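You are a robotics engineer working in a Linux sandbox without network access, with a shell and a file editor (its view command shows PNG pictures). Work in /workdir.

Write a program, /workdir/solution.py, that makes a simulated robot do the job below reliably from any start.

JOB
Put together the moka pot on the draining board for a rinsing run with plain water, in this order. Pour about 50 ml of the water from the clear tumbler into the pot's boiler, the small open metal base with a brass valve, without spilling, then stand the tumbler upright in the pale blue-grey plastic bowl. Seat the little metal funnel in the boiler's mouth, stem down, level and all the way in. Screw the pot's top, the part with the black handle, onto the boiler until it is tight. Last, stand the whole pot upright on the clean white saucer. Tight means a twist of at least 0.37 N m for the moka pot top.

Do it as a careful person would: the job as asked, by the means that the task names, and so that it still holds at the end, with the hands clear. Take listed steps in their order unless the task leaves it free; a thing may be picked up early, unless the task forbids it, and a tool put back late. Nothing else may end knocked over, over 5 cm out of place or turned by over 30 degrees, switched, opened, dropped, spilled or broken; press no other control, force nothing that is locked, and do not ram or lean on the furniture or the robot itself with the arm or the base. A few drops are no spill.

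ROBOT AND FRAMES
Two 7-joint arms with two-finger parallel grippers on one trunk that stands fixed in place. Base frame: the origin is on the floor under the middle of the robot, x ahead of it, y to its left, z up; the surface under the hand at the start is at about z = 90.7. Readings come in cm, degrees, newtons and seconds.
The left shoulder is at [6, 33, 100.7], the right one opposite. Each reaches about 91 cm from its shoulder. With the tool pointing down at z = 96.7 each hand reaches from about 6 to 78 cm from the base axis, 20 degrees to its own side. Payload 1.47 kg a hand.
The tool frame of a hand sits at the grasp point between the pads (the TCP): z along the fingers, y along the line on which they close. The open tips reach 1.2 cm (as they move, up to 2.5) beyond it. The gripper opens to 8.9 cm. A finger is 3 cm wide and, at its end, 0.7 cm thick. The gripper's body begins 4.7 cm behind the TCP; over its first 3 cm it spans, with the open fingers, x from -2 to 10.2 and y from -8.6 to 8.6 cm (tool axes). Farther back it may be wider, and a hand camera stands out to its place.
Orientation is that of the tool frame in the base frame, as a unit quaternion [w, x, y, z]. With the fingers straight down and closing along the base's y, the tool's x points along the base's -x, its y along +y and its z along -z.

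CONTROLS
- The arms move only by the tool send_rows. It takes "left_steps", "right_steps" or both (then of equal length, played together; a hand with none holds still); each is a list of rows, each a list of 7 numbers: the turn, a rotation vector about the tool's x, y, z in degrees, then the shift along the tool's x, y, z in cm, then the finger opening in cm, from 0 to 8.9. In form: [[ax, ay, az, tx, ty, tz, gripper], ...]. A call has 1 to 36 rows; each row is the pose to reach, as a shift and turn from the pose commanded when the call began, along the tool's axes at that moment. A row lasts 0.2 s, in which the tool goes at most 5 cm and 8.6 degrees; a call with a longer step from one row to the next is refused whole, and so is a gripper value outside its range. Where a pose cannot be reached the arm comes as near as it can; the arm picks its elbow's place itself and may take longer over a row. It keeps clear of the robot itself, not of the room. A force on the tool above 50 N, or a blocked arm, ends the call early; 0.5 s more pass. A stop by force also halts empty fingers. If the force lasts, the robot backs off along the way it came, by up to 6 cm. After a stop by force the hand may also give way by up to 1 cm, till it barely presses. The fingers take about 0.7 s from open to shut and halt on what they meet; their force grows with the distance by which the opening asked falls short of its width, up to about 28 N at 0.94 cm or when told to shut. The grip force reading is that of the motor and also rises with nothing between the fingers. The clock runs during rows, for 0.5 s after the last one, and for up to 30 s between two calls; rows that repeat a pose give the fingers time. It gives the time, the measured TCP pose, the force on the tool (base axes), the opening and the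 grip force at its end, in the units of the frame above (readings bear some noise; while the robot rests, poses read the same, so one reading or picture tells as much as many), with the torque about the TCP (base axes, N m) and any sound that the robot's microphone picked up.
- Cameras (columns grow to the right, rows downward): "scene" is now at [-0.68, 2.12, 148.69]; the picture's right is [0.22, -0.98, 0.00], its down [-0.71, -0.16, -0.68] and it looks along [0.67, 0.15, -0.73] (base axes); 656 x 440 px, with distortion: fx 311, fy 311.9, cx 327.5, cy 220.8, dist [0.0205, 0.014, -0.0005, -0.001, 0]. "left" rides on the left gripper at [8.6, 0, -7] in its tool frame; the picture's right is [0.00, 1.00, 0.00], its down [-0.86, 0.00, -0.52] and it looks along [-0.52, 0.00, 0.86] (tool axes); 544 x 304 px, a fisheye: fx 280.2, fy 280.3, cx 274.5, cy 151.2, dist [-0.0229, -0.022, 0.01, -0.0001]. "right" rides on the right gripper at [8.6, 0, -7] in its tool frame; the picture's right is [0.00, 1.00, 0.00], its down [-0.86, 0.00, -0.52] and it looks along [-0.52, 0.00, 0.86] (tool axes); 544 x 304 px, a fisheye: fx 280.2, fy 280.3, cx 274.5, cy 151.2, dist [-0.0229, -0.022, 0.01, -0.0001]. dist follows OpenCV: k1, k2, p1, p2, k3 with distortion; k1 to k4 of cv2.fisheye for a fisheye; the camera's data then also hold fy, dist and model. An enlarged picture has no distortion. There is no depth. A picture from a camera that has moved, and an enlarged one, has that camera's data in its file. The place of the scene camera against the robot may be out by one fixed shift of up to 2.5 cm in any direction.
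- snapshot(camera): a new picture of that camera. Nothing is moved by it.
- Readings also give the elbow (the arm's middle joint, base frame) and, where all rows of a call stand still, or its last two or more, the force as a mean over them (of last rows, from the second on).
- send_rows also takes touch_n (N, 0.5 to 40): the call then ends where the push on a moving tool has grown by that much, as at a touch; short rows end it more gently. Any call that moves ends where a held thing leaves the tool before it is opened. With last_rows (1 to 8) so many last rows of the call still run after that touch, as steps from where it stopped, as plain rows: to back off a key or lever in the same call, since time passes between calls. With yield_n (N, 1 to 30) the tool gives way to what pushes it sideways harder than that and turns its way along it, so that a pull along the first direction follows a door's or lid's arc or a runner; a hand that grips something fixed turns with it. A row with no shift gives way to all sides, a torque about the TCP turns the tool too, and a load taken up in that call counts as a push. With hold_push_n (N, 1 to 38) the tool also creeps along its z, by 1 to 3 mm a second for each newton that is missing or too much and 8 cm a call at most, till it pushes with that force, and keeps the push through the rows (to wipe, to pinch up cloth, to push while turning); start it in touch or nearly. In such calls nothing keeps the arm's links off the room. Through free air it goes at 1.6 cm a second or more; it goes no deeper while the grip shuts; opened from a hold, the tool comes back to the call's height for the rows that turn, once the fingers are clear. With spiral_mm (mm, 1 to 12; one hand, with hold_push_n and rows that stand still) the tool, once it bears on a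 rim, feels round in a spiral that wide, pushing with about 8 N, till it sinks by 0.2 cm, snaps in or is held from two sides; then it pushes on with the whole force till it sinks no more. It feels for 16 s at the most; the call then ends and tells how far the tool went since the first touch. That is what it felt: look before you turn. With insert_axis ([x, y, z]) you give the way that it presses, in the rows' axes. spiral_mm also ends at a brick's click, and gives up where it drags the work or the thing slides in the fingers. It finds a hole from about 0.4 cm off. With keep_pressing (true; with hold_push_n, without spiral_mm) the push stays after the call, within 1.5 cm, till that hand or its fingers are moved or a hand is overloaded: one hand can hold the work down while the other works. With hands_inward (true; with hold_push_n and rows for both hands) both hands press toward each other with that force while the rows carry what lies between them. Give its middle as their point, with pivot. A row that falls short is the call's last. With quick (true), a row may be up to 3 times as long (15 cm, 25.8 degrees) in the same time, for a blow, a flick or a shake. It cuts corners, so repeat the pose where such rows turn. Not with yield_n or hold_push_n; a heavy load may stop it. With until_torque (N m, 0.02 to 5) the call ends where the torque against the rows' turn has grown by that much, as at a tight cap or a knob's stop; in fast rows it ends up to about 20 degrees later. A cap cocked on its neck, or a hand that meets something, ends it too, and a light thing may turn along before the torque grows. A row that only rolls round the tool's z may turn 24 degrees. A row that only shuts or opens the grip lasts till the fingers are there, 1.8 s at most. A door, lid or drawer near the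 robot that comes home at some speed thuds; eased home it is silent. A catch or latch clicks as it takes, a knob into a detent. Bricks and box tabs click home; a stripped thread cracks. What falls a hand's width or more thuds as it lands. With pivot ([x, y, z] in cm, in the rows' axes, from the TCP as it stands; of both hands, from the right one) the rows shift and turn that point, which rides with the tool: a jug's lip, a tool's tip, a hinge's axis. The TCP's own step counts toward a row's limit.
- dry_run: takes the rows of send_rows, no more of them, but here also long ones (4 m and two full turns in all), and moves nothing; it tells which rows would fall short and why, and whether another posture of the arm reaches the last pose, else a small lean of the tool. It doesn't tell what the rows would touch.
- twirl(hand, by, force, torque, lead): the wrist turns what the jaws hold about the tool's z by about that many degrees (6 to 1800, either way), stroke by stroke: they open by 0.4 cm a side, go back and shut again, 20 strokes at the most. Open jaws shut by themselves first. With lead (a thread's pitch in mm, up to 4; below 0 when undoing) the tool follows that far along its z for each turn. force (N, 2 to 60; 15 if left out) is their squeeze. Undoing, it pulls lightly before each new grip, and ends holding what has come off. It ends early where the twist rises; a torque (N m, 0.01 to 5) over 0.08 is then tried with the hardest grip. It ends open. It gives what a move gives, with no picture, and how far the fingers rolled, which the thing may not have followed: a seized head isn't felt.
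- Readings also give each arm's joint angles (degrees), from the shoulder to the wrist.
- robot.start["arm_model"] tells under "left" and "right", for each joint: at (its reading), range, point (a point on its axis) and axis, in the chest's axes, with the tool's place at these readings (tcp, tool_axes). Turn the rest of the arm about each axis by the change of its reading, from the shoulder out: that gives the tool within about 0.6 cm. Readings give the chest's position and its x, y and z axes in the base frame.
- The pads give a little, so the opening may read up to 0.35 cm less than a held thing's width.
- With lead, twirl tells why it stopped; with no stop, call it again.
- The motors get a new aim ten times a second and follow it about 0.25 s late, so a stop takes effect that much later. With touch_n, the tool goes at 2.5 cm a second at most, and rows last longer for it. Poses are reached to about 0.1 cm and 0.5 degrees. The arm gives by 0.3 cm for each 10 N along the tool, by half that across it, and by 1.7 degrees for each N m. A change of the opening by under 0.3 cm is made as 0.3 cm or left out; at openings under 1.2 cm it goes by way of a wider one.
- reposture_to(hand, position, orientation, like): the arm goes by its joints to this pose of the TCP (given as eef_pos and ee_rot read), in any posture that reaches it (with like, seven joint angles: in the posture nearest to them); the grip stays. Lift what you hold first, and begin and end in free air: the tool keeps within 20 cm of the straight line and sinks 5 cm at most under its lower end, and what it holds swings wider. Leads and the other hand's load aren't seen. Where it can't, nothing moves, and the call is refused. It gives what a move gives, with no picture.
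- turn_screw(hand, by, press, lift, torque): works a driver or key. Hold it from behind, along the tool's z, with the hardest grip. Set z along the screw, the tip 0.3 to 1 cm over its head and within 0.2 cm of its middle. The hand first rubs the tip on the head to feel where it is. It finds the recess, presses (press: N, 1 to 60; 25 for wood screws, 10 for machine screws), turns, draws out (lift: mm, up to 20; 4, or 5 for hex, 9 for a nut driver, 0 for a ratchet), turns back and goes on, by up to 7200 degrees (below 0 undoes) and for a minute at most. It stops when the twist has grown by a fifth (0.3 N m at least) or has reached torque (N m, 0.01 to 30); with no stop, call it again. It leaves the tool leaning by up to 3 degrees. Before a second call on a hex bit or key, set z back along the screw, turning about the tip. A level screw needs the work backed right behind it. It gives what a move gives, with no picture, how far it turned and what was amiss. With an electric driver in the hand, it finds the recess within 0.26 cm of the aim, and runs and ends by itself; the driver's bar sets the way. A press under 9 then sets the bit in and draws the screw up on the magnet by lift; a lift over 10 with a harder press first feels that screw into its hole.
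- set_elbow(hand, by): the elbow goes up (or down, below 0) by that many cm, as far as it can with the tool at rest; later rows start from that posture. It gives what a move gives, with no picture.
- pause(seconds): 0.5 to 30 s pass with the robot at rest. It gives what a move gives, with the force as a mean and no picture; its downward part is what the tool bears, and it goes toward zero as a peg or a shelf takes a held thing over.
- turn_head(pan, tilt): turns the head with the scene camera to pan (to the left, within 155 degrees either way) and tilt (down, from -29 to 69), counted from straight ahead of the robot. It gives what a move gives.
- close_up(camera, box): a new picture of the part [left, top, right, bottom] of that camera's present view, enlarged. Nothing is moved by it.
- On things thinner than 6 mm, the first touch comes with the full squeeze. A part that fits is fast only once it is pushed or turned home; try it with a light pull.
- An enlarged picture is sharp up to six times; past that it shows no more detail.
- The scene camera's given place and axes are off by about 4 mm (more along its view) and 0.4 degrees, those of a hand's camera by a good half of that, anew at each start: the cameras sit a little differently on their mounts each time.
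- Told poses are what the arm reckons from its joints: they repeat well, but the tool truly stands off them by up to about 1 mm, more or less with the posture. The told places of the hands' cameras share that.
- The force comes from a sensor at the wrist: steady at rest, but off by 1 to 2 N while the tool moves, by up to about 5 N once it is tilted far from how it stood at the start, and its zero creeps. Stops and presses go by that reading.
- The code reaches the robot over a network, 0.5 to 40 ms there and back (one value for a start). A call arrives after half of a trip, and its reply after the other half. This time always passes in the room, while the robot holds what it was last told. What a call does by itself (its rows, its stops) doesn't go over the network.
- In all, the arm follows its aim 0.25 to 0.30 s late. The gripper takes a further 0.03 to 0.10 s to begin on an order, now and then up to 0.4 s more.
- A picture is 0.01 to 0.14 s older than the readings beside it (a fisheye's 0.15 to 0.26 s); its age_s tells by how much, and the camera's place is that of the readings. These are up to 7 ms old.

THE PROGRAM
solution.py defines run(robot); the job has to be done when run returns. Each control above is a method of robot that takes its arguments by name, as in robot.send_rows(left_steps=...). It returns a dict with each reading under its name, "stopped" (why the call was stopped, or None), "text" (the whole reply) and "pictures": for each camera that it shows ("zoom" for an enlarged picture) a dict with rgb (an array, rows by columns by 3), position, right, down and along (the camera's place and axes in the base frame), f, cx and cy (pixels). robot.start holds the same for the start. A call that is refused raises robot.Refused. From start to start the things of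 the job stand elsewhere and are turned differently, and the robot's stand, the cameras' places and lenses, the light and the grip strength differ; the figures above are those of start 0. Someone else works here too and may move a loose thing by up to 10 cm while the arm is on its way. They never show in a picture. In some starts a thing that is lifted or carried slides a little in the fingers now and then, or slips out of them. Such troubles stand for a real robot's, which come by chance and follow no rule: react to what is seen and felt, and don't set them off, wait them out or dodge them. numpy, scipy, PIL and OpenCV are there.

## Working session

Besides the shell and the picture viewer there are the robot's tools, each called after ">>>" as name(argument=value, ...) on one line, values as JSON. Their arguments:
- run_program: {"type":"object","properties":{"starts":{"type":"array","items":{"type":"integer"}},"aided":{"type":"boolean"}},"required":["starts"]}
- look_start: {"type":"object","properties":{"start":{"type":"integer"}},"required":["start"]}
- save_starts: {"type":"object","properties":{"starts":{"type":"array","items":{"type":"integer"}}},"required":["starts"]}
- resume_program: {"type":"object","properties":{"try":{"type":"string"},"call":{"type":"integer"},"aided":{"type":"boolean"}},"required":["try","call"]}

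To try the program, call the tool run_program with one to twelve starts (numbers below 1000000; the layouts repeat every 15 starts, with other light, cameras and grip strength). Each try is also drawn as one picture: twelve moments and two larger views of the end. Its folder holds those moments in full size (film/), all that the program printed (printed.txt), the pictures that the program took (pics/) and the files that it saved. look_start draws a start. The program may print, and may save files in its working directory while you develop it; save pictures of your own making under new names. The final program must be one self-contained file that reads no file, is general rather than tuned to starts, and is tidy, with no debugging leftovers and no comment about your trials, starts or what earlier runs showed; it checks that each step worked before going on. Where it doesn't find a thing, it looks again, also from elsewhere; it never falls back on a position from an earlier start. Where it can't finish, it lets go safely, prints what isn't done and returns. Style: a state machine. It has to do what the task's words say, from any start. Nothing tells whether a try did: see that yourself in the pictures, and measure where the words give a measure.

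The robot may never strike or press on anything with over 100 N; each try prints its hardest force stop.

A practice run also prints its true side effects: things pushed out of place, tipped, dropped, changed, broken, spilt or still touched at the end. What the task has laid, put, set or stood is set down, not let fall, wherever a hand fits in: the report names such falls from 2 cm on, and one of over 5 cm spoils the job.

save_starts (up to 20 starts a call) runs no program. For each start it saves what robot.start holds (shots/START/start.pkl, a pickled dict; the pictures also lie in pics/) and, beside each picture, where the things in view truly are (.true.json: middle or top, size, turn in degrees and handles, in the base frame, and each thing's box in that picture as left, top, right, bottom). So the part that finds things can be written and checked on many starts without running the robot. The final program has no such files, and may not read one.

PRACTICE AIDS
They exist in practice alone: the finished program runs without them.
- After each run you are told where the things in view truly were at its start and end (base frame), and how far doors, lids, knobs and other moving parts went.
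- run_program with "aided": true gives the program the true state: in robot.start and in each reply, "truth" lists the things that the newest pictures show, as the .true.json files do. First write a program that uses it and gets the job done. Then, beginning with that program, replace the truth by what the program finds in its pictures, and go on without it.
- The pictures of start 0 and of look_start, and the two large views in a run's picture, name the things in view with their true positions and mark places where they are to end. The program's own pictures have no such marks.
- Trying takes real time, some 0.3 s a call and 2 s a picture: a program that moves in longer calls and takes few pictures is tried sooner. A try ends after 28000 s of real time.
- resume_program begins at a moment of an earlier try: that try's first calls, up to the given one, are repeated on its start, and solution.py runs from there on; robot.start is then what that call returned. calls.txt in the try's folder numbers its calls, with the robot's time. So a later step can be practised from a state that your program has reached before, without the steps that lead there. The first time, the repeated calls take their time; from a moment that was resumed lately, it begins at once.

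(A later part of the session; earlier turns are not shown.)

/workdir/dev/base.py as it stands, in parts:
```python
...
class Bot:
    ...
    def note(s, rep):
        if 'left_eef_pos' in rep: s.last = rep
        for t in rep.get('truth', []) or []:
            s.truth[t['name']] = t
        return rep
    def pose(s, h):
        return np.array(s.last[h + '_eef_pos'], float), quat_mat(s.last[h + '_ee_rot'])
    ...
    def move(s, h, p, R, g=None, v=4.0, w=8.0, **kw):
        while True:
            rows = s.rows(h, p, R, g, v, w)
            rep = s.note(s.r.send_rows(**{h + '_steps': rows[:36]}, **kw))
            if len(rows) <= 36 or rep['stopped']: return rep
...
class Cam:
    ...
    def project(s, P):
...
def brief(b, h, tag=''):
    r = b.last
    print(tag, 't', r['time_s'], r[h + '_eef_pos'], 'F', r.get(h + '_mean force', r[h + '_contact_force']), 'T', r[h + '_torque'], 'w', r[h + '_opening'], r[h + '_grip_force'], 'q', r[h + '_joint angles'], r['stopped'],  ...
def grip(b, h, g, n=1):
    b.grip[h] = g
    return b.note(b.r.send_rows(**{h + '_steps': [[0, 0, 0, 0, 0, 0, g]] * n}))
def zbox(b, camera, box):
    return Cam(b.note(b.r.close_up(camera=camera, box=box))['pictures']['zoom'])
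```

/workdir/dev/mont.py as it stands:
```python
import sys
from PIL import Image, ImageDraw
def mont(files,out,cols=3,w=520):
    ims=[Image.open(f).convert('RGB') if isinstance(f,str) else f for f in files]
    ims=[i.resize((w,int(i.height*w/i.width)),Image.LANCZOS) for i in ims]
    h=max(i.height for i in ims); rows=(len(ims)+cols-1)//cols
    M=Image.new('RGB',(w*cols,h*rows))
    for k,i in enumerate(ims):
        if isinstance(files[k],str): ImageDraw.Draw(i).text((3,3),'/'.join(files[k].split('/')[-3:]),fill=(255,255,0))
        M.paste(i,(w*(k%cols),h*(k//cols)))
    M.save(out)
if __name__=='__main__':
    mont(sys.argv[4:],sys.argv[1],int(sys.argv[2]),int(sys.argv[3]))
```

```bash
cd /workdir; grep -E " t [0-9]|^    \[\(|sound" runs/010_start0/printed.txt | sed -e 's/q \[[^]]*\]//' | cut -c1-260 | head -42; python3 dev/mont.py /tmp/b.png 4 400 $(ls runs/010_start0/pics/*_zoom.png) $(ls runs/010_start0/pics/*_right.png | tail -n +2)
```

```text
 t 14.3 [37.25, 25.29, 102.01] F [0.0, -0.4, 0.2] T [0.06, 0.01, 0.02] w 8.88 0.1  None []
    [('boiler', [42.8, 10.3, 93.3], 144.0, 0, [90.5, 96.1]), ('funnel', [65.7, -11.3, 93.2], -2.0, 0, [90.7, 95.8]), ('lid', [61.0, 3.1, 98.3], None, None, -0.0), ('top', [61.0, 1.8, 94.0], -90.0, 0, [90.6, 97.5])]
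at funnel t 19.4 [65.67, -11.21, 97.62] F [0.1, 0.0, 0.4] T [0.01, 0.02, -0.01] w 6.48 0.0  None []
gripped t 21.1 [65.65, -11.24, 97.48] F [-0.11, -0.11, 0.15] T [0.05, -0.03, -0.01] w 4.76 19.7  None []
lifted t 24.5 [65.71, -11.31, 107.76] F [-0.1, -0.03, -0.2] T [0.0, -0.02, 0.0] w 4.76 18.3  None []
    [('boiler', [42.8, 10.3, 93.3], 144.0, 0, [90.5, 96.1]), ('funnel', [65.7, -11.4, 103.5], -2.0, 1, [100.9, 106.1]), ('lid', [61.0, 3.1, 98.3], None, None, -0.0), ('top', [61.0, 1.8, 94.0], -90.0, 0, [90.6, 97.5])]
 t 27.5 [42.77, 10.15, 108.06] F [0.5, -0.6, -0.1] T [0.08, 0.07, -0.01] w 4.76 19.1  None []
    [('boiler', [42.8, 10.3, 93.3], 144.0, 0, [90.5, 96.1]), ('funnel', [42.8, 10.1, 103.8], 88.0, 1, [101.2, 106.4]), ('lid', [61.0, 3.1, 98.3], None, None, -0.0), ('top', [61.0, 1.8, 94.0], -90.0, 0, [90.6, 97.5])]
 t 29.6 [42.78, 10.25, 100.49] F [-0.2, 0.0, 0.2] T [0.0, -0.03, -0.01] w 4.76 18.6  None []
touch t 31.4 [42.79, 10.34, 99.66] F [-0.2, -0.2, 0.2] T [0.03, -0.02, 0.01] w 4.76 18.6  stopped in row 6 (right hand): the force on the tool changed by as much as was asked; the commanded pose now lies on the row's line, as far along as the tool got []
    [('boiler', [42.8, 10.3, 93.3], 144.0, 0, [90.5, 96.1]), ('funnel', [42.9, 10.3, 95.4], 88.0, 1, [92.8, 98.0]), ('lid', [61.0, 3.1, 98.3], None, None, -0.0), ('top', [61.0, 1.8, 94.0], -90.0, 0, [90.6, 97.5])]
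    [('boiler', [42.8, 10.3, 93.3], 144.0, 0, [90.5, 96.1]), ('funnel', [42.8, 10.2, 93.7], 87.0, 0, [91.1, 96.2]), ('lid', [61.0, 3.1, 98.3], None, None, -0.0), ('top', [61.0, 1.8, 94.0], -90.0, 0, [90.6, 97.5])]
    [('boiler', [42.8, 10.3, 93.3], 144.0, 0, [90.5, 96.1]), ('funnel', [42.8, 10.2, 93.7], 87.0, 0, [91.1, 96.2]), ('lid', [61.0, 3.1, 98.3], None, None, -0.0), ('top', [61.0, 1.8, 94.0], -90.0, 0, [90.6, 97.5])]
press t 38.3 [42.82, 10.28, 98.68] F [0.0, -0.1, 0.6] T [-0.02, 0.0, 0.01] w 3.44 0.3  stopped in row 6 (right hand): the force on the tool changed by as much as was asked; the commanded pose now lies on the row's line, as far along as the tool got []
    [('boiler', [42.8, 10.3, 93.3], 144.0, 0, [90.5, 96.1]), ('funnel', [42.8, 10.2, 93.7], 87.0, 0, [91.1, 96.2]), ('lid', [61.0, 3.1, 98.3], None, None, -0.0), ('top', [61.0, 1.8, 94.0], -90.0, 0, [90.6, 97.5])]
at top t 48.3 [60.93, 3.04, 96.62] F [-0.2, 0.0, 0.1] T [0.01, -0.04, 0.01] w 8.88 0.1  None []
gripped t 49.6 [60.94, 3.08, 96.57] F [-0.22, 0.08, 0.21] T [0.02, 0.0, 0.0] w 6.96 27.5  None []
lifted t 52.7 [60.96, 3.06, 105.02] F [0.04, 0.03, -1.29] T [-0.01, 0.01, 0.0] w 6.96 27.5  None []
    [('boiler', [42.8, 10.3, 93.3], 144.0, 0, [90.5, 96.1]), ('funnel', [42.8, 10.2, 93.7], 87.0, 0, [91.1, 96.2]), ('lid', [60.9, 3.1, 106.7], None, None, -0.0), ('top', [60.9, 1.8, 102.5], -90.0, 0, [99.0, 106.0])]
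 t 55.6 [42.79, 10.2, 105.02] F [-0.3, 0.1, -1.5] T [0.0, -0.05, 0.0] w 6.96 27.9  None []
    [('boiler', [42.8, 10.3, 93.3], 144.0, 0, [90.5, 96.1]), ('funnel', [42.8, 10.2, 93.7], 87.0, 0, [91.1, 96.2]), ('lid', [42.8, 10.2, 106.7], None, None, -0.0), ('top', [44.0, 10.2, 102.5], 0.0, 0, [99.0, 106.0])]
touch t 60.5 [42.8, 10.24, 101.43] F [-0.2, 0.1, 0.4] T [-0.09, 0.03, 0.01] w 6.96 27.6  stopped in row 22 (right hand): the force on the tool changed by as much as was asked; the commanded pose now lies on the row's line, as far along as the tool got []
    [('boiler', [42.9, 10.3, 93.3], 144.0, 0, [90.5, 96.1]), ('funnel', [42.8, 10.2, 93.7], 87.0, 0, [91.2, 96.3]), ('lid', [42.8, 10.2, 103.1], None, None, -0.0), ('top', [44.0, 10.2, 98.9], 0.0, 0, [95.4, 102.4])]
turn 30 t 62.1 [42.9, 10.21, 101.45] F [1.3, -2.0, 4.3] T [-0.26, 0.05, 0.07] w 6.96 27.2  None []
    [('boiler', [43.0, 10.2, 93.3], 128.0, 1, [90.5, 96.1]), ('funnel', [43.0, 10.2, 93.7], 71.0, 1, [91.2, 96.3]), ('lid', [42.9, 10.2, 103.1], None, None, -0.0), ('top', [44.0, 9.6, 98.9], -30.0, 1, [95.4, 102.4])]
turn 60 t 63.7 [42.9, 10.22, 101.43] F [1.6, -0.9, 4.3] T [-0.28, 0.04, 0.08] w 6.96 28.0  None []
    [('boiler', [43.1, 10.2, 93.3], 126.0, 1, [90.5, 96.1]), ('funnel', [43.0, 10.2, 93.7], 69.0, 1, [91.2, 96.3]), ('lid', [42.9, 10.2, 103.1], None, None, -0.0), ('top', [43.5, 9.2, 98.9], -60.0, 1, [95.4, 102.4])]
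turn 90 t 65.2 [42.9, 10.19, 101.38] F [0.5, -1.7, 4.7] T [-0.13, 0.15, 0.05] w 6.96 27.3  None []
    [('boiler', [43.0, 10.1, 93.3], 119.0, 0, [90.5, 96.1]), ('funnel', [42.9, 10.1, 93.7], 62.0, 0, [91.1, 96.2]), ('lid', [42.9, 10.2, 103.1], None, None, -0.0), ('top', [42.9, 9.0, 98.8], -90.0, 0, [95.3, 102.3])]
turn 120 t 66.8 [42.82, 10.39, 101.35] F [-0.4, -0.9, 4.9] T [-0.09, 0.05, 0.04] w 6.96 28.0  None []
    [('boiler', [42.9, 10.3, 93.3], 106.0, 0, [90.5, 96.1]), ('funnel', [42.8, 10.3, 93.7], 49.0, 0, [91.1, 96.2]), ('lid', [42.8, 10.4, 103.0], None, None, -0.0), ('top', [42.2, 9.3, 98.8], -120.0, 0, [95.3, 102.3])]
turn 150 t 68.4 [42.89, 10.26, 101.35] F [0.5, -0.8, 4.7] T [-0.31, 0.02, 0.05] w 6.96 27.9  None []
    [('boiler', [43.0, 10.2, 93.3], 96.0, 0, [90.5, 96.1]), ('funnel', [42.9, 10.2, 93.7], 39.0, 0, [91.2, 96.2]), ('lid', [42.9, 10.3, 103.0], None, None, -0.0), ('top', [41.9, 9.6, 98.8], -150.0, 0, [95.4, 102.3])]
turn 180 t 69.9 [42.93, 10.24, 101.35] F [1.9, -0.1, 4.5] T [-0.19, -0.13, 0.07] w 6.96 27.6  None []
    [('boiler', [43.0, 10.2, 93.3], 82.0, 0, [90.5, 96.1]), ('funnel', [43.0, 10.2, 93.7], 25.0, 0, [91.2, 96.2]), ('lid', [42.9, 10.2, 103.0], None, None, -0.0), ('top', [41.7, 10.2, 98.8], -180.0, 0, [95.3, 102.3])]
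turn 210 t 71.5 [42.94, 10.23, 101.34] F [2.0, -0.6, 3.9] T [-0.25, -0.14, 0.07] w 6.96 27.8  None []
    [('boiler', [43.0, 10.2, 93.3], 75.0, 0, [90.5, 96.1]), ('funnel', [43.0, 10.2, 93.7], 18.0, 0, [91.2, 96.3]), ('lid', [42.9, 10.2, 103.0], None, None, -0.0), ('top', [41.9, 10.8, 98.8], 150.0, 0, [95.3, 102.3])]
turn 240 t 73.0 [42.94, 10.22, 101.31] F [1.2, -1.7, 5.0] T [-0.29, 0.06, 0.06] w 6.96 28.5  None []
    [('boiler', [43.0, 10.1, 93.3], 65.0, 0, [90.5, 96.1]), ('funnel', [43.0, 10.2, 93.7], 8.0, 0, [91.1, 96.2]), ('lid', [42.9, 10.2, 103.0], None, None, -0.0), ('top', [42.3, 11.2, 98.8], 120.0, 0, [95.3, 102.3])]
turn 270 t 74.6 [42.83, 10.29, 101.31] F [0.9, -0.8, 4.8] T [-0.1, 0.11, 0.05] w 6.96 27.7  None []
    [('boiler', [42.9, 10.2, 93.3], 49.0, 0, [90.5, 96.1]), ('funnel', [42.8, 10.2, 93.7], -8.0, 0, [91.1, 96.2]), ('lid', [42.8, 10.3, 103.0], None, None, -0.0), ('top', [42.8, 11.4, 98.8], 90.0, 0, [95.3, 102.2])]
turn 300 t 76.2 [42.92, 10.38, 101.27] F [1.6, -0.3, 4.2] T [-0.07, -0.19, 0.04] w 6.96 27.7  None []
```

View /tmp/b.png

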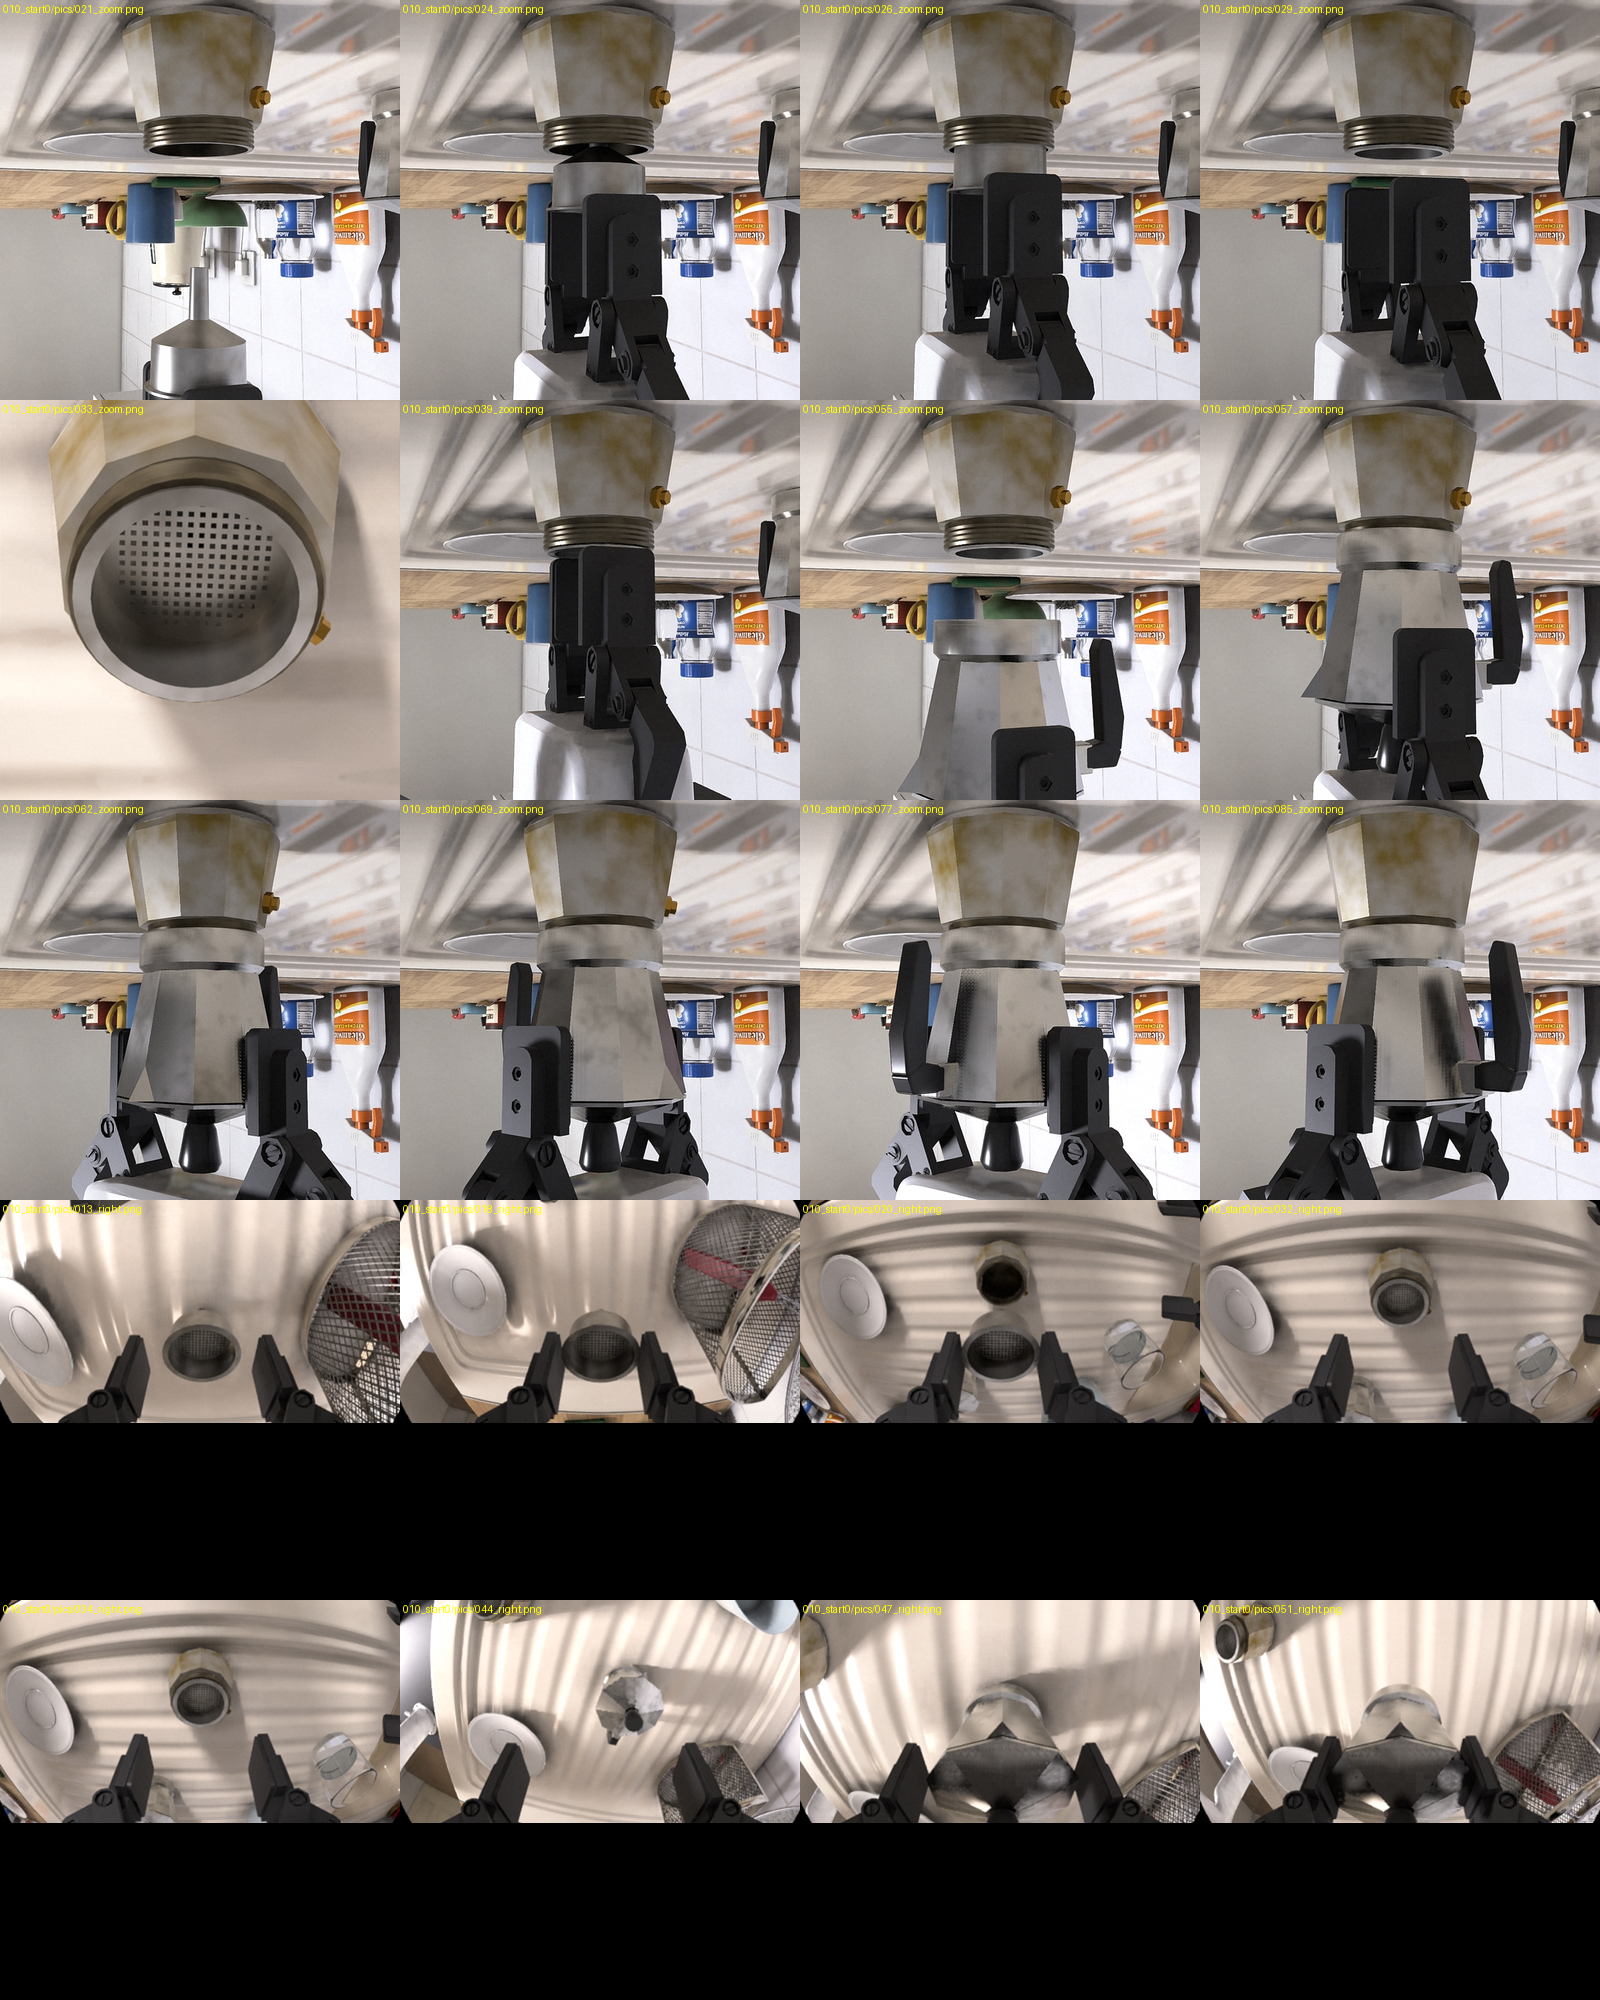

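```bash
cd /workdir && cat > dev/e8.py <<'EOF'
def tr(b, cam='scene', names=('moka pot boiler', 'moka pot top')):
    rep = b.note(b.r.snapshot(camera=cam))
    print('   ', [(t['name'][9:], t['centre'], t.get('yaw'), t.get('tilt'), t.get('foot_top_z', t.get('now'))) for t in rep['truth'] if t['name'] in names])
    return rep
def roll(b, h, deg, step, **kw):
    n = max(1, math.ceil(abs(deg) / step)); g = b.grip[h]
    return b.note(b.r.send_rows(**{h + '_steps': [[0, 0, deg * k / n, 0, 0, 0, g] for k in range(1, n + 1)]}, **kw))
def run(robot):
    b = Bot(robot); h = 'right'
    for s in range(3):
        grip(b, h, 8.9, 2)
        p, R = b.pose(h); b.move(h, p + [0, 0, 3.5], R)
        roll(b, h, -360 if s == 0 else -180, 20); brief(b, h, 'back')
        b.move(h, p, b.pose(h)[1], v=1); grip(b, h, 0, 3); brief(b, h, 'gripped'); tr(b, 'left')
        for i in range(4):
            rep = roll(b, h, 45, 5, hold_push_n=15, until_torque=.3)
            brief(b, h, 'turn %d' % (45 * i + 45)); tr(b, 'left')
    cam = Cam(tr(b, 'left')['pictures']['left']); cx, cy = cam.project([42.8, 10.25, 96])
    zbox(b, 'left', [cx - 60, cy - 60, cx + 60, cy + 60])
EOF
cat dev/base.py dev/e8.py > solution.py
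```

```text
(no output)
```

>>> resume_program(try="runs/010_start0", call=75, aided=true)

```text
start 0: the program ran to its end; ended at 132 s after 44 calls; force stops 0; side effects: moka top is still touched; moka lid is still touched; picture: runs/011_start0/film.png
truly, at the start (base frame, cm): tumbler middle [54.1, 30.7, 95.0], turned -146.0 degrees; moka pot boiler middle [42.8, 10.3, 93.3], turned 144.0 degrees; moka pot funnel middle [65.7, -11.3, 93.2], turned -2.0 degrees; moka boiler top [42.8, 10.2, 90.9], turned 144.0 degrees; saucer middle [45.9, -13.5, 91.7], turned -151.0 degrees; moka pot lid middle [61.0, 3.1, 98.3], turned to -0.0 degrees (shut 0.0, open 110.0); moka pot top middle [61.0, 1.8, 94.0], turned -90.0 degrees
truly, at the end (base frame, cm): tumbler middle [54.1, 30.7, 95.0], turned -146.0 degrees; moka pot boiler middle [43.7, 10.2, 93.3], turned 153.0 degrees; moka boiler top [43.7, 10.2, 91.0], turned 153.0 degrees; saucer middle [45.9, -13.5, 91.7], turned -151.0 degrees; moka pot top middle [42.7, 9.5, 98.6], turned -148.0 degrees; moka pot lid middle [43.7, 10.2, 102.8], turned to -0.0 degrees (shut 0.0, open 110.0); thirteenth curtain ring middle [28.2, 38.8, 83.7], slid to -0.0 (shut 0.0, open 55.2); twelfth curtain ring middle [28.2, 43.9, 83.7], slid to 0.0 (shut 0.0, open 50.9); dishwasher power key middle [30.4, 25.8, 72.9], slid to -0.0 (shut 0.0, open 0.2); dishwasher start key middle [30.4, 13.7, 73.5], slid to -0.0 (shut 0.0, open 0.2); eleventh curtain ring middle [28.2, 48.5, 83.7], slid to -0.0 (shut 0.0, open 47.1); small plastic bowl middle [70.3, 24.6, 94.2], turned 112.0 degrees; tenth curtain ring middle [28.2, 56.7, 83.8], slid to -0.0 (shut 0.0, open 39.7); dishwasher programme dial middle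 [29.7, -13.7, 72.9], turned to 0.0 degrees (shut 0.0, open 180.0); ninth curtain ring middle [28.2, 62.4, 83.8], slid to 0.0 (shut 0.0, open 34.8); mesh basket middle [80.0, -10.9, 98.3], turned -90.0 degrees
truly, parts that move: moka pot lid turns from 0 (shut) to 110 (open) degrees: -0 at the start, -0 to -0 on the way, -0 at the end; thirteenth curtain ring slides from 0 (shut) to 552 (open) mm: -0 at the start, -0 to -0 on the way, -0 at the end; twelfth curtain ring slides from 0 (shut) to 509 (open) mm: 0 at the start, 0 to 0 on the way, 0 at the end; eleventh curtain ring slides from 0 (shut) to 471 (open) mm: -0 at the start, -0 to -0 on the way, -0 at the end; tenth curtain ring slides from 0 (shut) to 397 (open) mm: -0 at the start, -0 to -0 on the way, -0 at the end; ninth curtain ring slides from 0 (shut) to 348 (open) mm: 0 at the start, 0 to 0 on the way, 0 at the end; dishwasher power key slides from 0 (shut) to 2 (open) mm: -0 at the start, -0 to -0 on the way, -0 at the end; dishwasher start key slides from 0 (shut) to 2 (open) mm: -0 at the start, -0 to -0 on the way, -0 at the end
, 86.9, 6.1, 74.2, -119.9] None []
    [('boiler', [43.2, 10.2, 93.3], 14.0, 0, [90.5, 96.1]), ('top', [42.0, 10.6, 98.6], 165.0, 0, [95.1, 102.1])]
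turn 90 t 108.6 [43.28, 10.27, 100.97] F [-2.4, -2.4, 14.0] T [-0.1, 0.05, 0.03] w 6.96 27.8 q [67.3, 19.2, -22.1, 86.9, 7.4, 74.3, -75.7] None []
    [('boiler', [43.2, 10.2, 93.3], 13.0, 0, [90.5, 96.1]), ('top', [42.6, 11.4, 98.6], 120.0, 0, [95.1, 102.1])]
turn 135 t 111.1 [43.25, 10.46, 100.9] F [-1.6, -0.3, 13.8] T [0.03, -0.25, 0.09] w 6.96 27.6 q [70.9, 19.5, -26.1, 87.4, 8.6, 73.7, -31.3] None []
    [('boiler', [43.2, 10.4, 93.3], 9.0, 0, [90.5, 96.1]), ('top', [43.6, 11.7, 98.5], 75.0, 0, [95.1, 102.0])]
turn 180 t 113.4 [43.42, 10.42, 100.79] F [0.8, 0.2, 14.5] T [-0.01, -0.16, 0.19] w 7.04 27.2 q [74.1, 20.5, -30.4, 87.0, 10.4, 74.2, 12.1] None []
    [('boiler', [43.5, 10.4, 93.3], -29.0, 0, [90.5, 96.1]), ('top', [44.5, 11.1, 98.5], 31.0, 0, [95.1, 102.0])]
back t 118.5 [43.22, 10.31, 103.15] F [0.1, -0.1, 0.0] T [0.02, 0.02, 0.0] w 8.88 0.1 q [53.2, 18.5, -4.9, 82.7, 1.7, 78.5, -162.1] None []
gripped t 121.2 [43.43, 10.34, 100.87] F [-0.34, -0.34, 1.49] T [-0.02, -0.03, 0.0] w 7.12 27.8 q [56.2, 19.0, -8.6, 85.9, 3.1, 74.9, -162.9] None []
    [('boiler', [43.6, 10.3, 93.3], -26.0, 0, [90.5, 96.1]), ('top', [44.6, 11.1, 98.5], 35.0, 0, [95.1, 102.0])]
turn 45 t 124.4 [43.57, 10.59, 100.68] F [0.3, 1.3, 14.6] T [0.08, -0.12, 0.16] w 7.12 27.3 q [59.3, 18.7, -12.3, 87.1, 4.4, 73.1, -119.2] None []
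    [('boiler', [43.7, 10.4, 93.3], -71.0, 0, [90.5, 96.1]), ('top', [44.9, 10.3, 98.5], -11.0, 0, [95.1, 102.0])]
turn 90 t 126.7 [43.62, 10.62, 100.58] F [-0.1, 0.5, 15.1] T [0.0, -0.17, 0.15] w 7.12 27.2 q [62.6, 19.3, -16.2, 86.9, 5.3, 73.2, -74.9] None []
    [('boiler', [43.6, 10.4, 93.3], -116.0, 0, [90.5, 96.1]), ('top', [44.4, 9.4, 98.6], -57.0, 0, [95.1, 102.0])]
turn 135 t 129.1 [43.72, 10.48, 100.57] F [1.7, -0.1, 14.3] T [-0.18, -0.21, 0.21] w 7.08 27.0 q [65.9, 19.8, -20.4, 86.6, 6.7, 73.6, -30.9] None []
    [('boiler', [43.6, 10.3, 93.3], -162.0, 0, [90.5, 96.1]), ('top', [43.4, 9.1, 98.6], -102.0, 0, [95.1, 102.0])]
turn 180 t 131.5 [43.83, 10.32, 100.57] F [4.3, 0.0, 14.6] T [-0.5, -0.27, 0.18] w 7.12 27.5 q [69.3, 20.5, -24.9, 86.3, 8.1, 74.3, 13.4] None []
    [('boiler', [43.7, 10.2, 93.3], 153.0, 0, [90.5, 96.1]), ('top', [42.7, 9.5, 98.6], -148.0, 0, [95.1, 102.0])]
    [('boiler', [43.7, 10.2, 93.3], 153.0, 0, [90.5, 96.1]), ('top', [42.7, 9.5, 98.6], -148.0, 0, [95.1, 102.0])]
```

```bash
cd /workdir; grep -E " t [0-9]|^    \[\(|sound" runs/011_start0/printed.txt | sed -e 's/q \[[^]]*\]//' | cut -c1-160 | head -22; tail -3 runs/011_start0/calls.txt; python3 dev/mont.py /tmp/b.png 1 500 $(ls runs/011_start0/pics/*_zoom.png)
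```

```text
back t 84.2 [42.84, 10.29, 104.51] F [-0.5, -0.1, -0.1] T [0.01, -0.08, 0.0] w 8.88 0.1  None []
gripped t 87.1 [42.83, 10.28, 101.33] F [-0.54, -0.4, 1.38] T [0.02, -0.02, 0.0] w 6.96 27.6  None []
    [('boiler', [42.9, 10.2, 93.3], 24.0, 0, [90.5, 96.1]), ('top', [44.0, 10.9, 98.7], 30.0, 0, [95.2, 102.2])]
turn 45 t 89.5 [42.97, 10.42, 101.27] F [-1.9, -0.6, 14.7] T [-0.23, -0.09, 0.08] w 6.96 27.6  None []
    [('boiler', [43.0, 10.3, 93.3], 20.0, 0, [90.5, 96.1]), ('top', [44.2, 10.1, 98.7], -15.0, 0, [95.2, 102.2])]
turn 90 t 91.9 [42.99, 10.46, 101.18] F [1.4, 2.8, 14.8] T [-0.12, 0.03, 0.07] w 6.96 27.8  None []
    [('boiler', [43.1, 10.3, 93.3], 19.0, 0, [90.5, 96.1]), ('top', [43.7, 9.3, 98.7], -59.0, 0, [95.2, 102.2])]
turn 135 t 94.4 [43.1, 10.43, 101.15] F [2.4, 1.3, 14.9] T [-0.21, -0.24, 0.08] w 6.96 27.9  None []
    [('boiler', [43.1, 10.2, 93.3], 19.0, 0, [90.5, 96.1]), ('top', [42.7, 9.1, 98.7], -105.0, 0, [95.2, 102.1])]
turn 180 t 96.7 [43.11, 10.37, 101.04] F [1.5, 1.6, 13.8] T [-0.19, -0.26, 0.07] w 7.0 28.0  None []
    [('boiler', [43.0, 10.2, 93.3], 19.0, 0, [90.5, 96.1]), ('top', [42.0, 9.7, 98.6], -149.0, 0, [95.2, 102.1])]
back t 101.4 [42.87, 10.34, 103.5] F [-0.2, 0.2, -0.2] T [-0.02, -0.02, 0.0] w 8.88 0.1  None []
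gripped t 103.9 [43.14, 10.26, 101.1] F [-0.21, 0.57, 0.08] T [0.02, 0.02, -0.01] w 7.0 28.1  None []
    [('boiler', [43.1, 10.1, 93.3], 18.0, 0, [90.5, 96.1]), ('top', [42.0, 9.6, 98.6], -150.0, 0, [95.2, 102.1])]
turn 45 t 106.2 [43.33, 10.27, 101.0] F [-1.6, -3.1, 15.0] T [-0.14, -0.07, 0.06] w 7.04 27.4  None []
    [('boiler', [43.2, 10.2, 93.3], 14.0, 0, [90.5, 96.1]), ('top', [42.0, 10.6, 98.6], 165.0, 0, [95.1, 102.1])]
turn 90 t 108.6 [43.28, 10.27, 100.97] F [-2.4, -2.4, 14.0] T [-0.1, 0.05, 0.03] w 6.96 27.8  None []
    [('boiler', [43.2, 10.2, 93.3], 13.0, 0, [90.5, 96.1]), ('top', [42.6, 11.4, 98.6], 120.0, 0, [95.1, 102.1])]
turn 135 t 111.1 [43.25, 10.46, 100.9] F [-1.6, -0.3, 13.8] T [0.03, -0.25, 0.09] w 6.96 27.6  None []
    [('boiler', [43.2, 10.4, 93.3], 9.0, 0, [90.5, 96.1]), ('top', [43.6, 11.7, 98.5], 75.0, 0, [95.1, 102.0])]
turn 180 t 113.4 [43.42, 10.42, 100.79] F [0.8, 0.2, 14.5] T [-0.01, -0.16, 0.19] w 7.04 27.2  None []
    [('boiler', [43.5, 10.4, 93.3], -29.0, 0, [90.5, 96.1]), ('top', [44.5, 11.1, 98.5], 31.0, 0, [95.1, 102.0])]
117 131.5 s snapshot
118 131.5 s snapshot
119 131.5 s close_up
```

View /tmp/b.png

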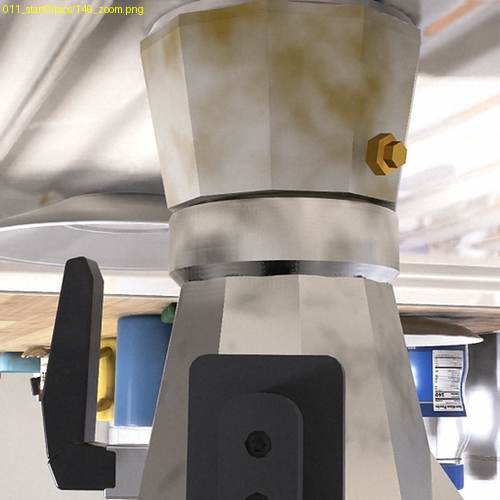

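```bash
cd /workdir; ls; ls dev runs; cat dev/base.py
```

```text
dev
pics
runs
shots
solution.py
start0
dev:
base.py
e1.py
e2.py
e3.py
e4.py
e5.py
e6.py
e7.py
e8.py
mont.py
u.py

runs:
002_start0
003_start0
004_start0
005_start0
006_start0
007_start0
008_start0
009_start0
010_start0
011_start0
import math, time, pickle
import numpy as np
import cv2
from scipy.spatial.transform import Rotation as Rot

def quat_mat(q):
    return Rot.from_quat([q[1], q[2], q[3], q[0]]).as_matrix()
def mat_quat(R):
    x, y, z, w = Rot.from_matrix(R).as_quat()
    return [float(w), float(x), float(y), float(z)]
def rot(axis, deg):
    a = np.asarray(axis, float)
    return Rot.from_rotvec(a / np.linalg.norm(a) * math.radians(deg)).as_matrix()
DOWN = np.diag([-1., 1., -1.])
def tool(yaw=0, pitch=0):
    """pitch>0: fingers lean toward the heading `yaw`, camera below/behind"""
    return rot([0, 0, 1], yaw) @ rot([0, 1, 0], -pitch) @ DOWN

class Bot:
    def __init__(s, robot):
        s.r = robot; s.last = robot.start
        s.grip = {h: min(8.9, robot.start[h + '_opening'] + .02) for h in ('left', 'right')}
        s.truth = {}
        s.note(robot.start)
    def note(s, rep):
        if 'left_eef_pos' in rep: s.last = rep
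        for t in rep.get('truth', []) or []:
            s.truth[t['name']] = t
        return rep
    def pose(s, h):
        return np.array(s.last[h + '_eef_pos'], float), quat_mat(s.last[h + '_ee_rot'])
    def rows(s, h, p, R, g=None, v=4.0, w=8.0):
        p0, R0 = s.pose(h)
        d = R0.T @ (np.asarray(p, float) - p0)
        rv = np.degrees(Rot.from_matrix(R0.T @ R).as_rotvec())
        n = max(1, math.ceil(np.linalg.norm(d) / v), math.ceil(np.linalg.norm(rv) / w))
        g = s.grip[h] if g is None else g
        s.grip[h] = g
        return [[*map(float, rv * k / n), *map(float, d * k / n), float(g)] for k in range(1, n + 1)]
    def move(s, h, p, R, g=None, v=4.0, w=8.0, **kw):
        while True:
            rows = s.rows(h, p, R, g, v, w)
            rep = s.note(s.r.send_rows(**{h + '_steps': rows[:36]}, **kw))
            if len(rows) <= 36 or rep['stopped']: return rep
    def show(s, tag=''):
        print('##', tag); print(s.last['text'])

class Cam:
    def __init__(s, p):
        s.rgb = p.get('rgb'); s.pos = np.array(p['position'], float)
        M = np.array([p['right'], p['down'], p['along']], float)
        u, _, vt = np.linalg.svd(M); s.R = u @ vt
        s.fx = p['f']; s.fy = p.get('fy', p['f']); s.cx = p['cx']; s.cy = p['cy']
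        s.dist = np.array(p['dist'], float) if p.get('dist') is not None else None
        s.model = p.get('model')
    def project(s, P):
        P = np.asarray(P, float); q = (P - s.pos) @ s.R.T
        x, y, z = q[..., 0], q[..., 1], q[..., 2]
        if s.model == 'fisheye':
            r = np.hypot(x, y) + 1e-12; th = np.arctan2(r, z); k = s.dist; t2 = th * th
            d = th * (1 + t2 * (k[0] + t2 * (k[1] + t2 * (k[2] + t2 * k[3])))) / r
            a, b = x * d, y * d
        else:
            a, b = x / z, y / z
            if s.model == 'radial':
                k1, k2, p1, p2, k3 = s.dist; r2 = a * a + b * b
                g = 1 + r2 * (k1 + r2 * (k2 + r2 * k3))
                a, b = a * g + 2 * p1 * a * b + p2 * (r2 + 2 * a * a), b * g + p1 * (r2 + 2 * b * b) + 2 * p2 * a * b
        return np.stack([a * s.fx + s.cx, b * s.fy + s.cy], -1)

CAM_AT = np.array([8.6, 0, -7.])
def zoom(b, camera, P, half):
    """close-up round the world point P; half = half size in px of the plain picture"""
    rep = b.note(b.r.snapshot(camera=camera))
    cx, cy = Cam(rep['pictures'][camera]).project(P)
    z = b.r.close_up(camera=camera, box=[cx-half, cy-half, cx+half, cy+half])
    return Cam(z['pictures']['zoom'])

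def ray(cam, uv):
    uv = np.asarray(uv, float)
    a = (uv[..., 0] - cam.cx) / cam.fx; b = (uv[..., 1] - cam.cy) / cam.fy
    assert cam.model is None
    d = np.stack([a, b, np.ones_like(a)], -1) @ cam.R
    return d / np.linalg.norm(d, axis=-1, keepdims=True)

def aim(psi, p=0.):
    """tool x heads to psi; p>0 leans the fingers toward psi (camera on top)"""
    return rot([0, 0, 1], psi) @ rot([0, 1, 0], -p) @ np.diag([1., -1., -1.])
def hdg(psi): return np.array([math.cos(math.radians(psi)), math.sin(math.radians(psi)), 0.])
UP = np.array([0, 0, 1.])
def path_rows(b, h, poses, g=None):
    p0, R0 = b.pose(h); g = b.grip[h] if g is None else g; b.grip[h] = g
    return [[*map(float, np.degrees(Rot.from_matrix(R0.T @ R).as_rotvec())), *map(float, R0.T @ (p - p0)), float(g)] for p, R in poses]
def play(b, h, poses, g=None, **kw):
    for i in range(0, len(poses), 36):
        rep = b.note(b.r.send_rows(**{h + '_steps': path_rows(b, h, poses[i:i + 36], g)}, **kw))
        if rep['stopped']: break
    return rep
def brief(b, h, tag=''):
    r = b.last
    print(tag, 't', r['time_s'], r[h + '_eef_pos'], 'F', r.get(h + '_mean force', r[h + '_contact_force']), 'T', r[h + '_torque'], 'w', r[h + '_opening'], r[h + '_grip_force'], 'q', r[h + '_joint angles'], r['stopped'], [k + ':' + str(v) for k, v in r.items() if 'sound' in k])
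def grip(b, h, g, n=1):
    b.grip[h] = g
    return b.note(b.r.send_rows(**{h + '_steps': [[0, 0, 0, 0, 0, 0, g]] * n}))
def zbox(b, camera, box):
    return Cam(b.note(b.r.close_up(camera=camera, box=box))['pictures']['zoom'])
```

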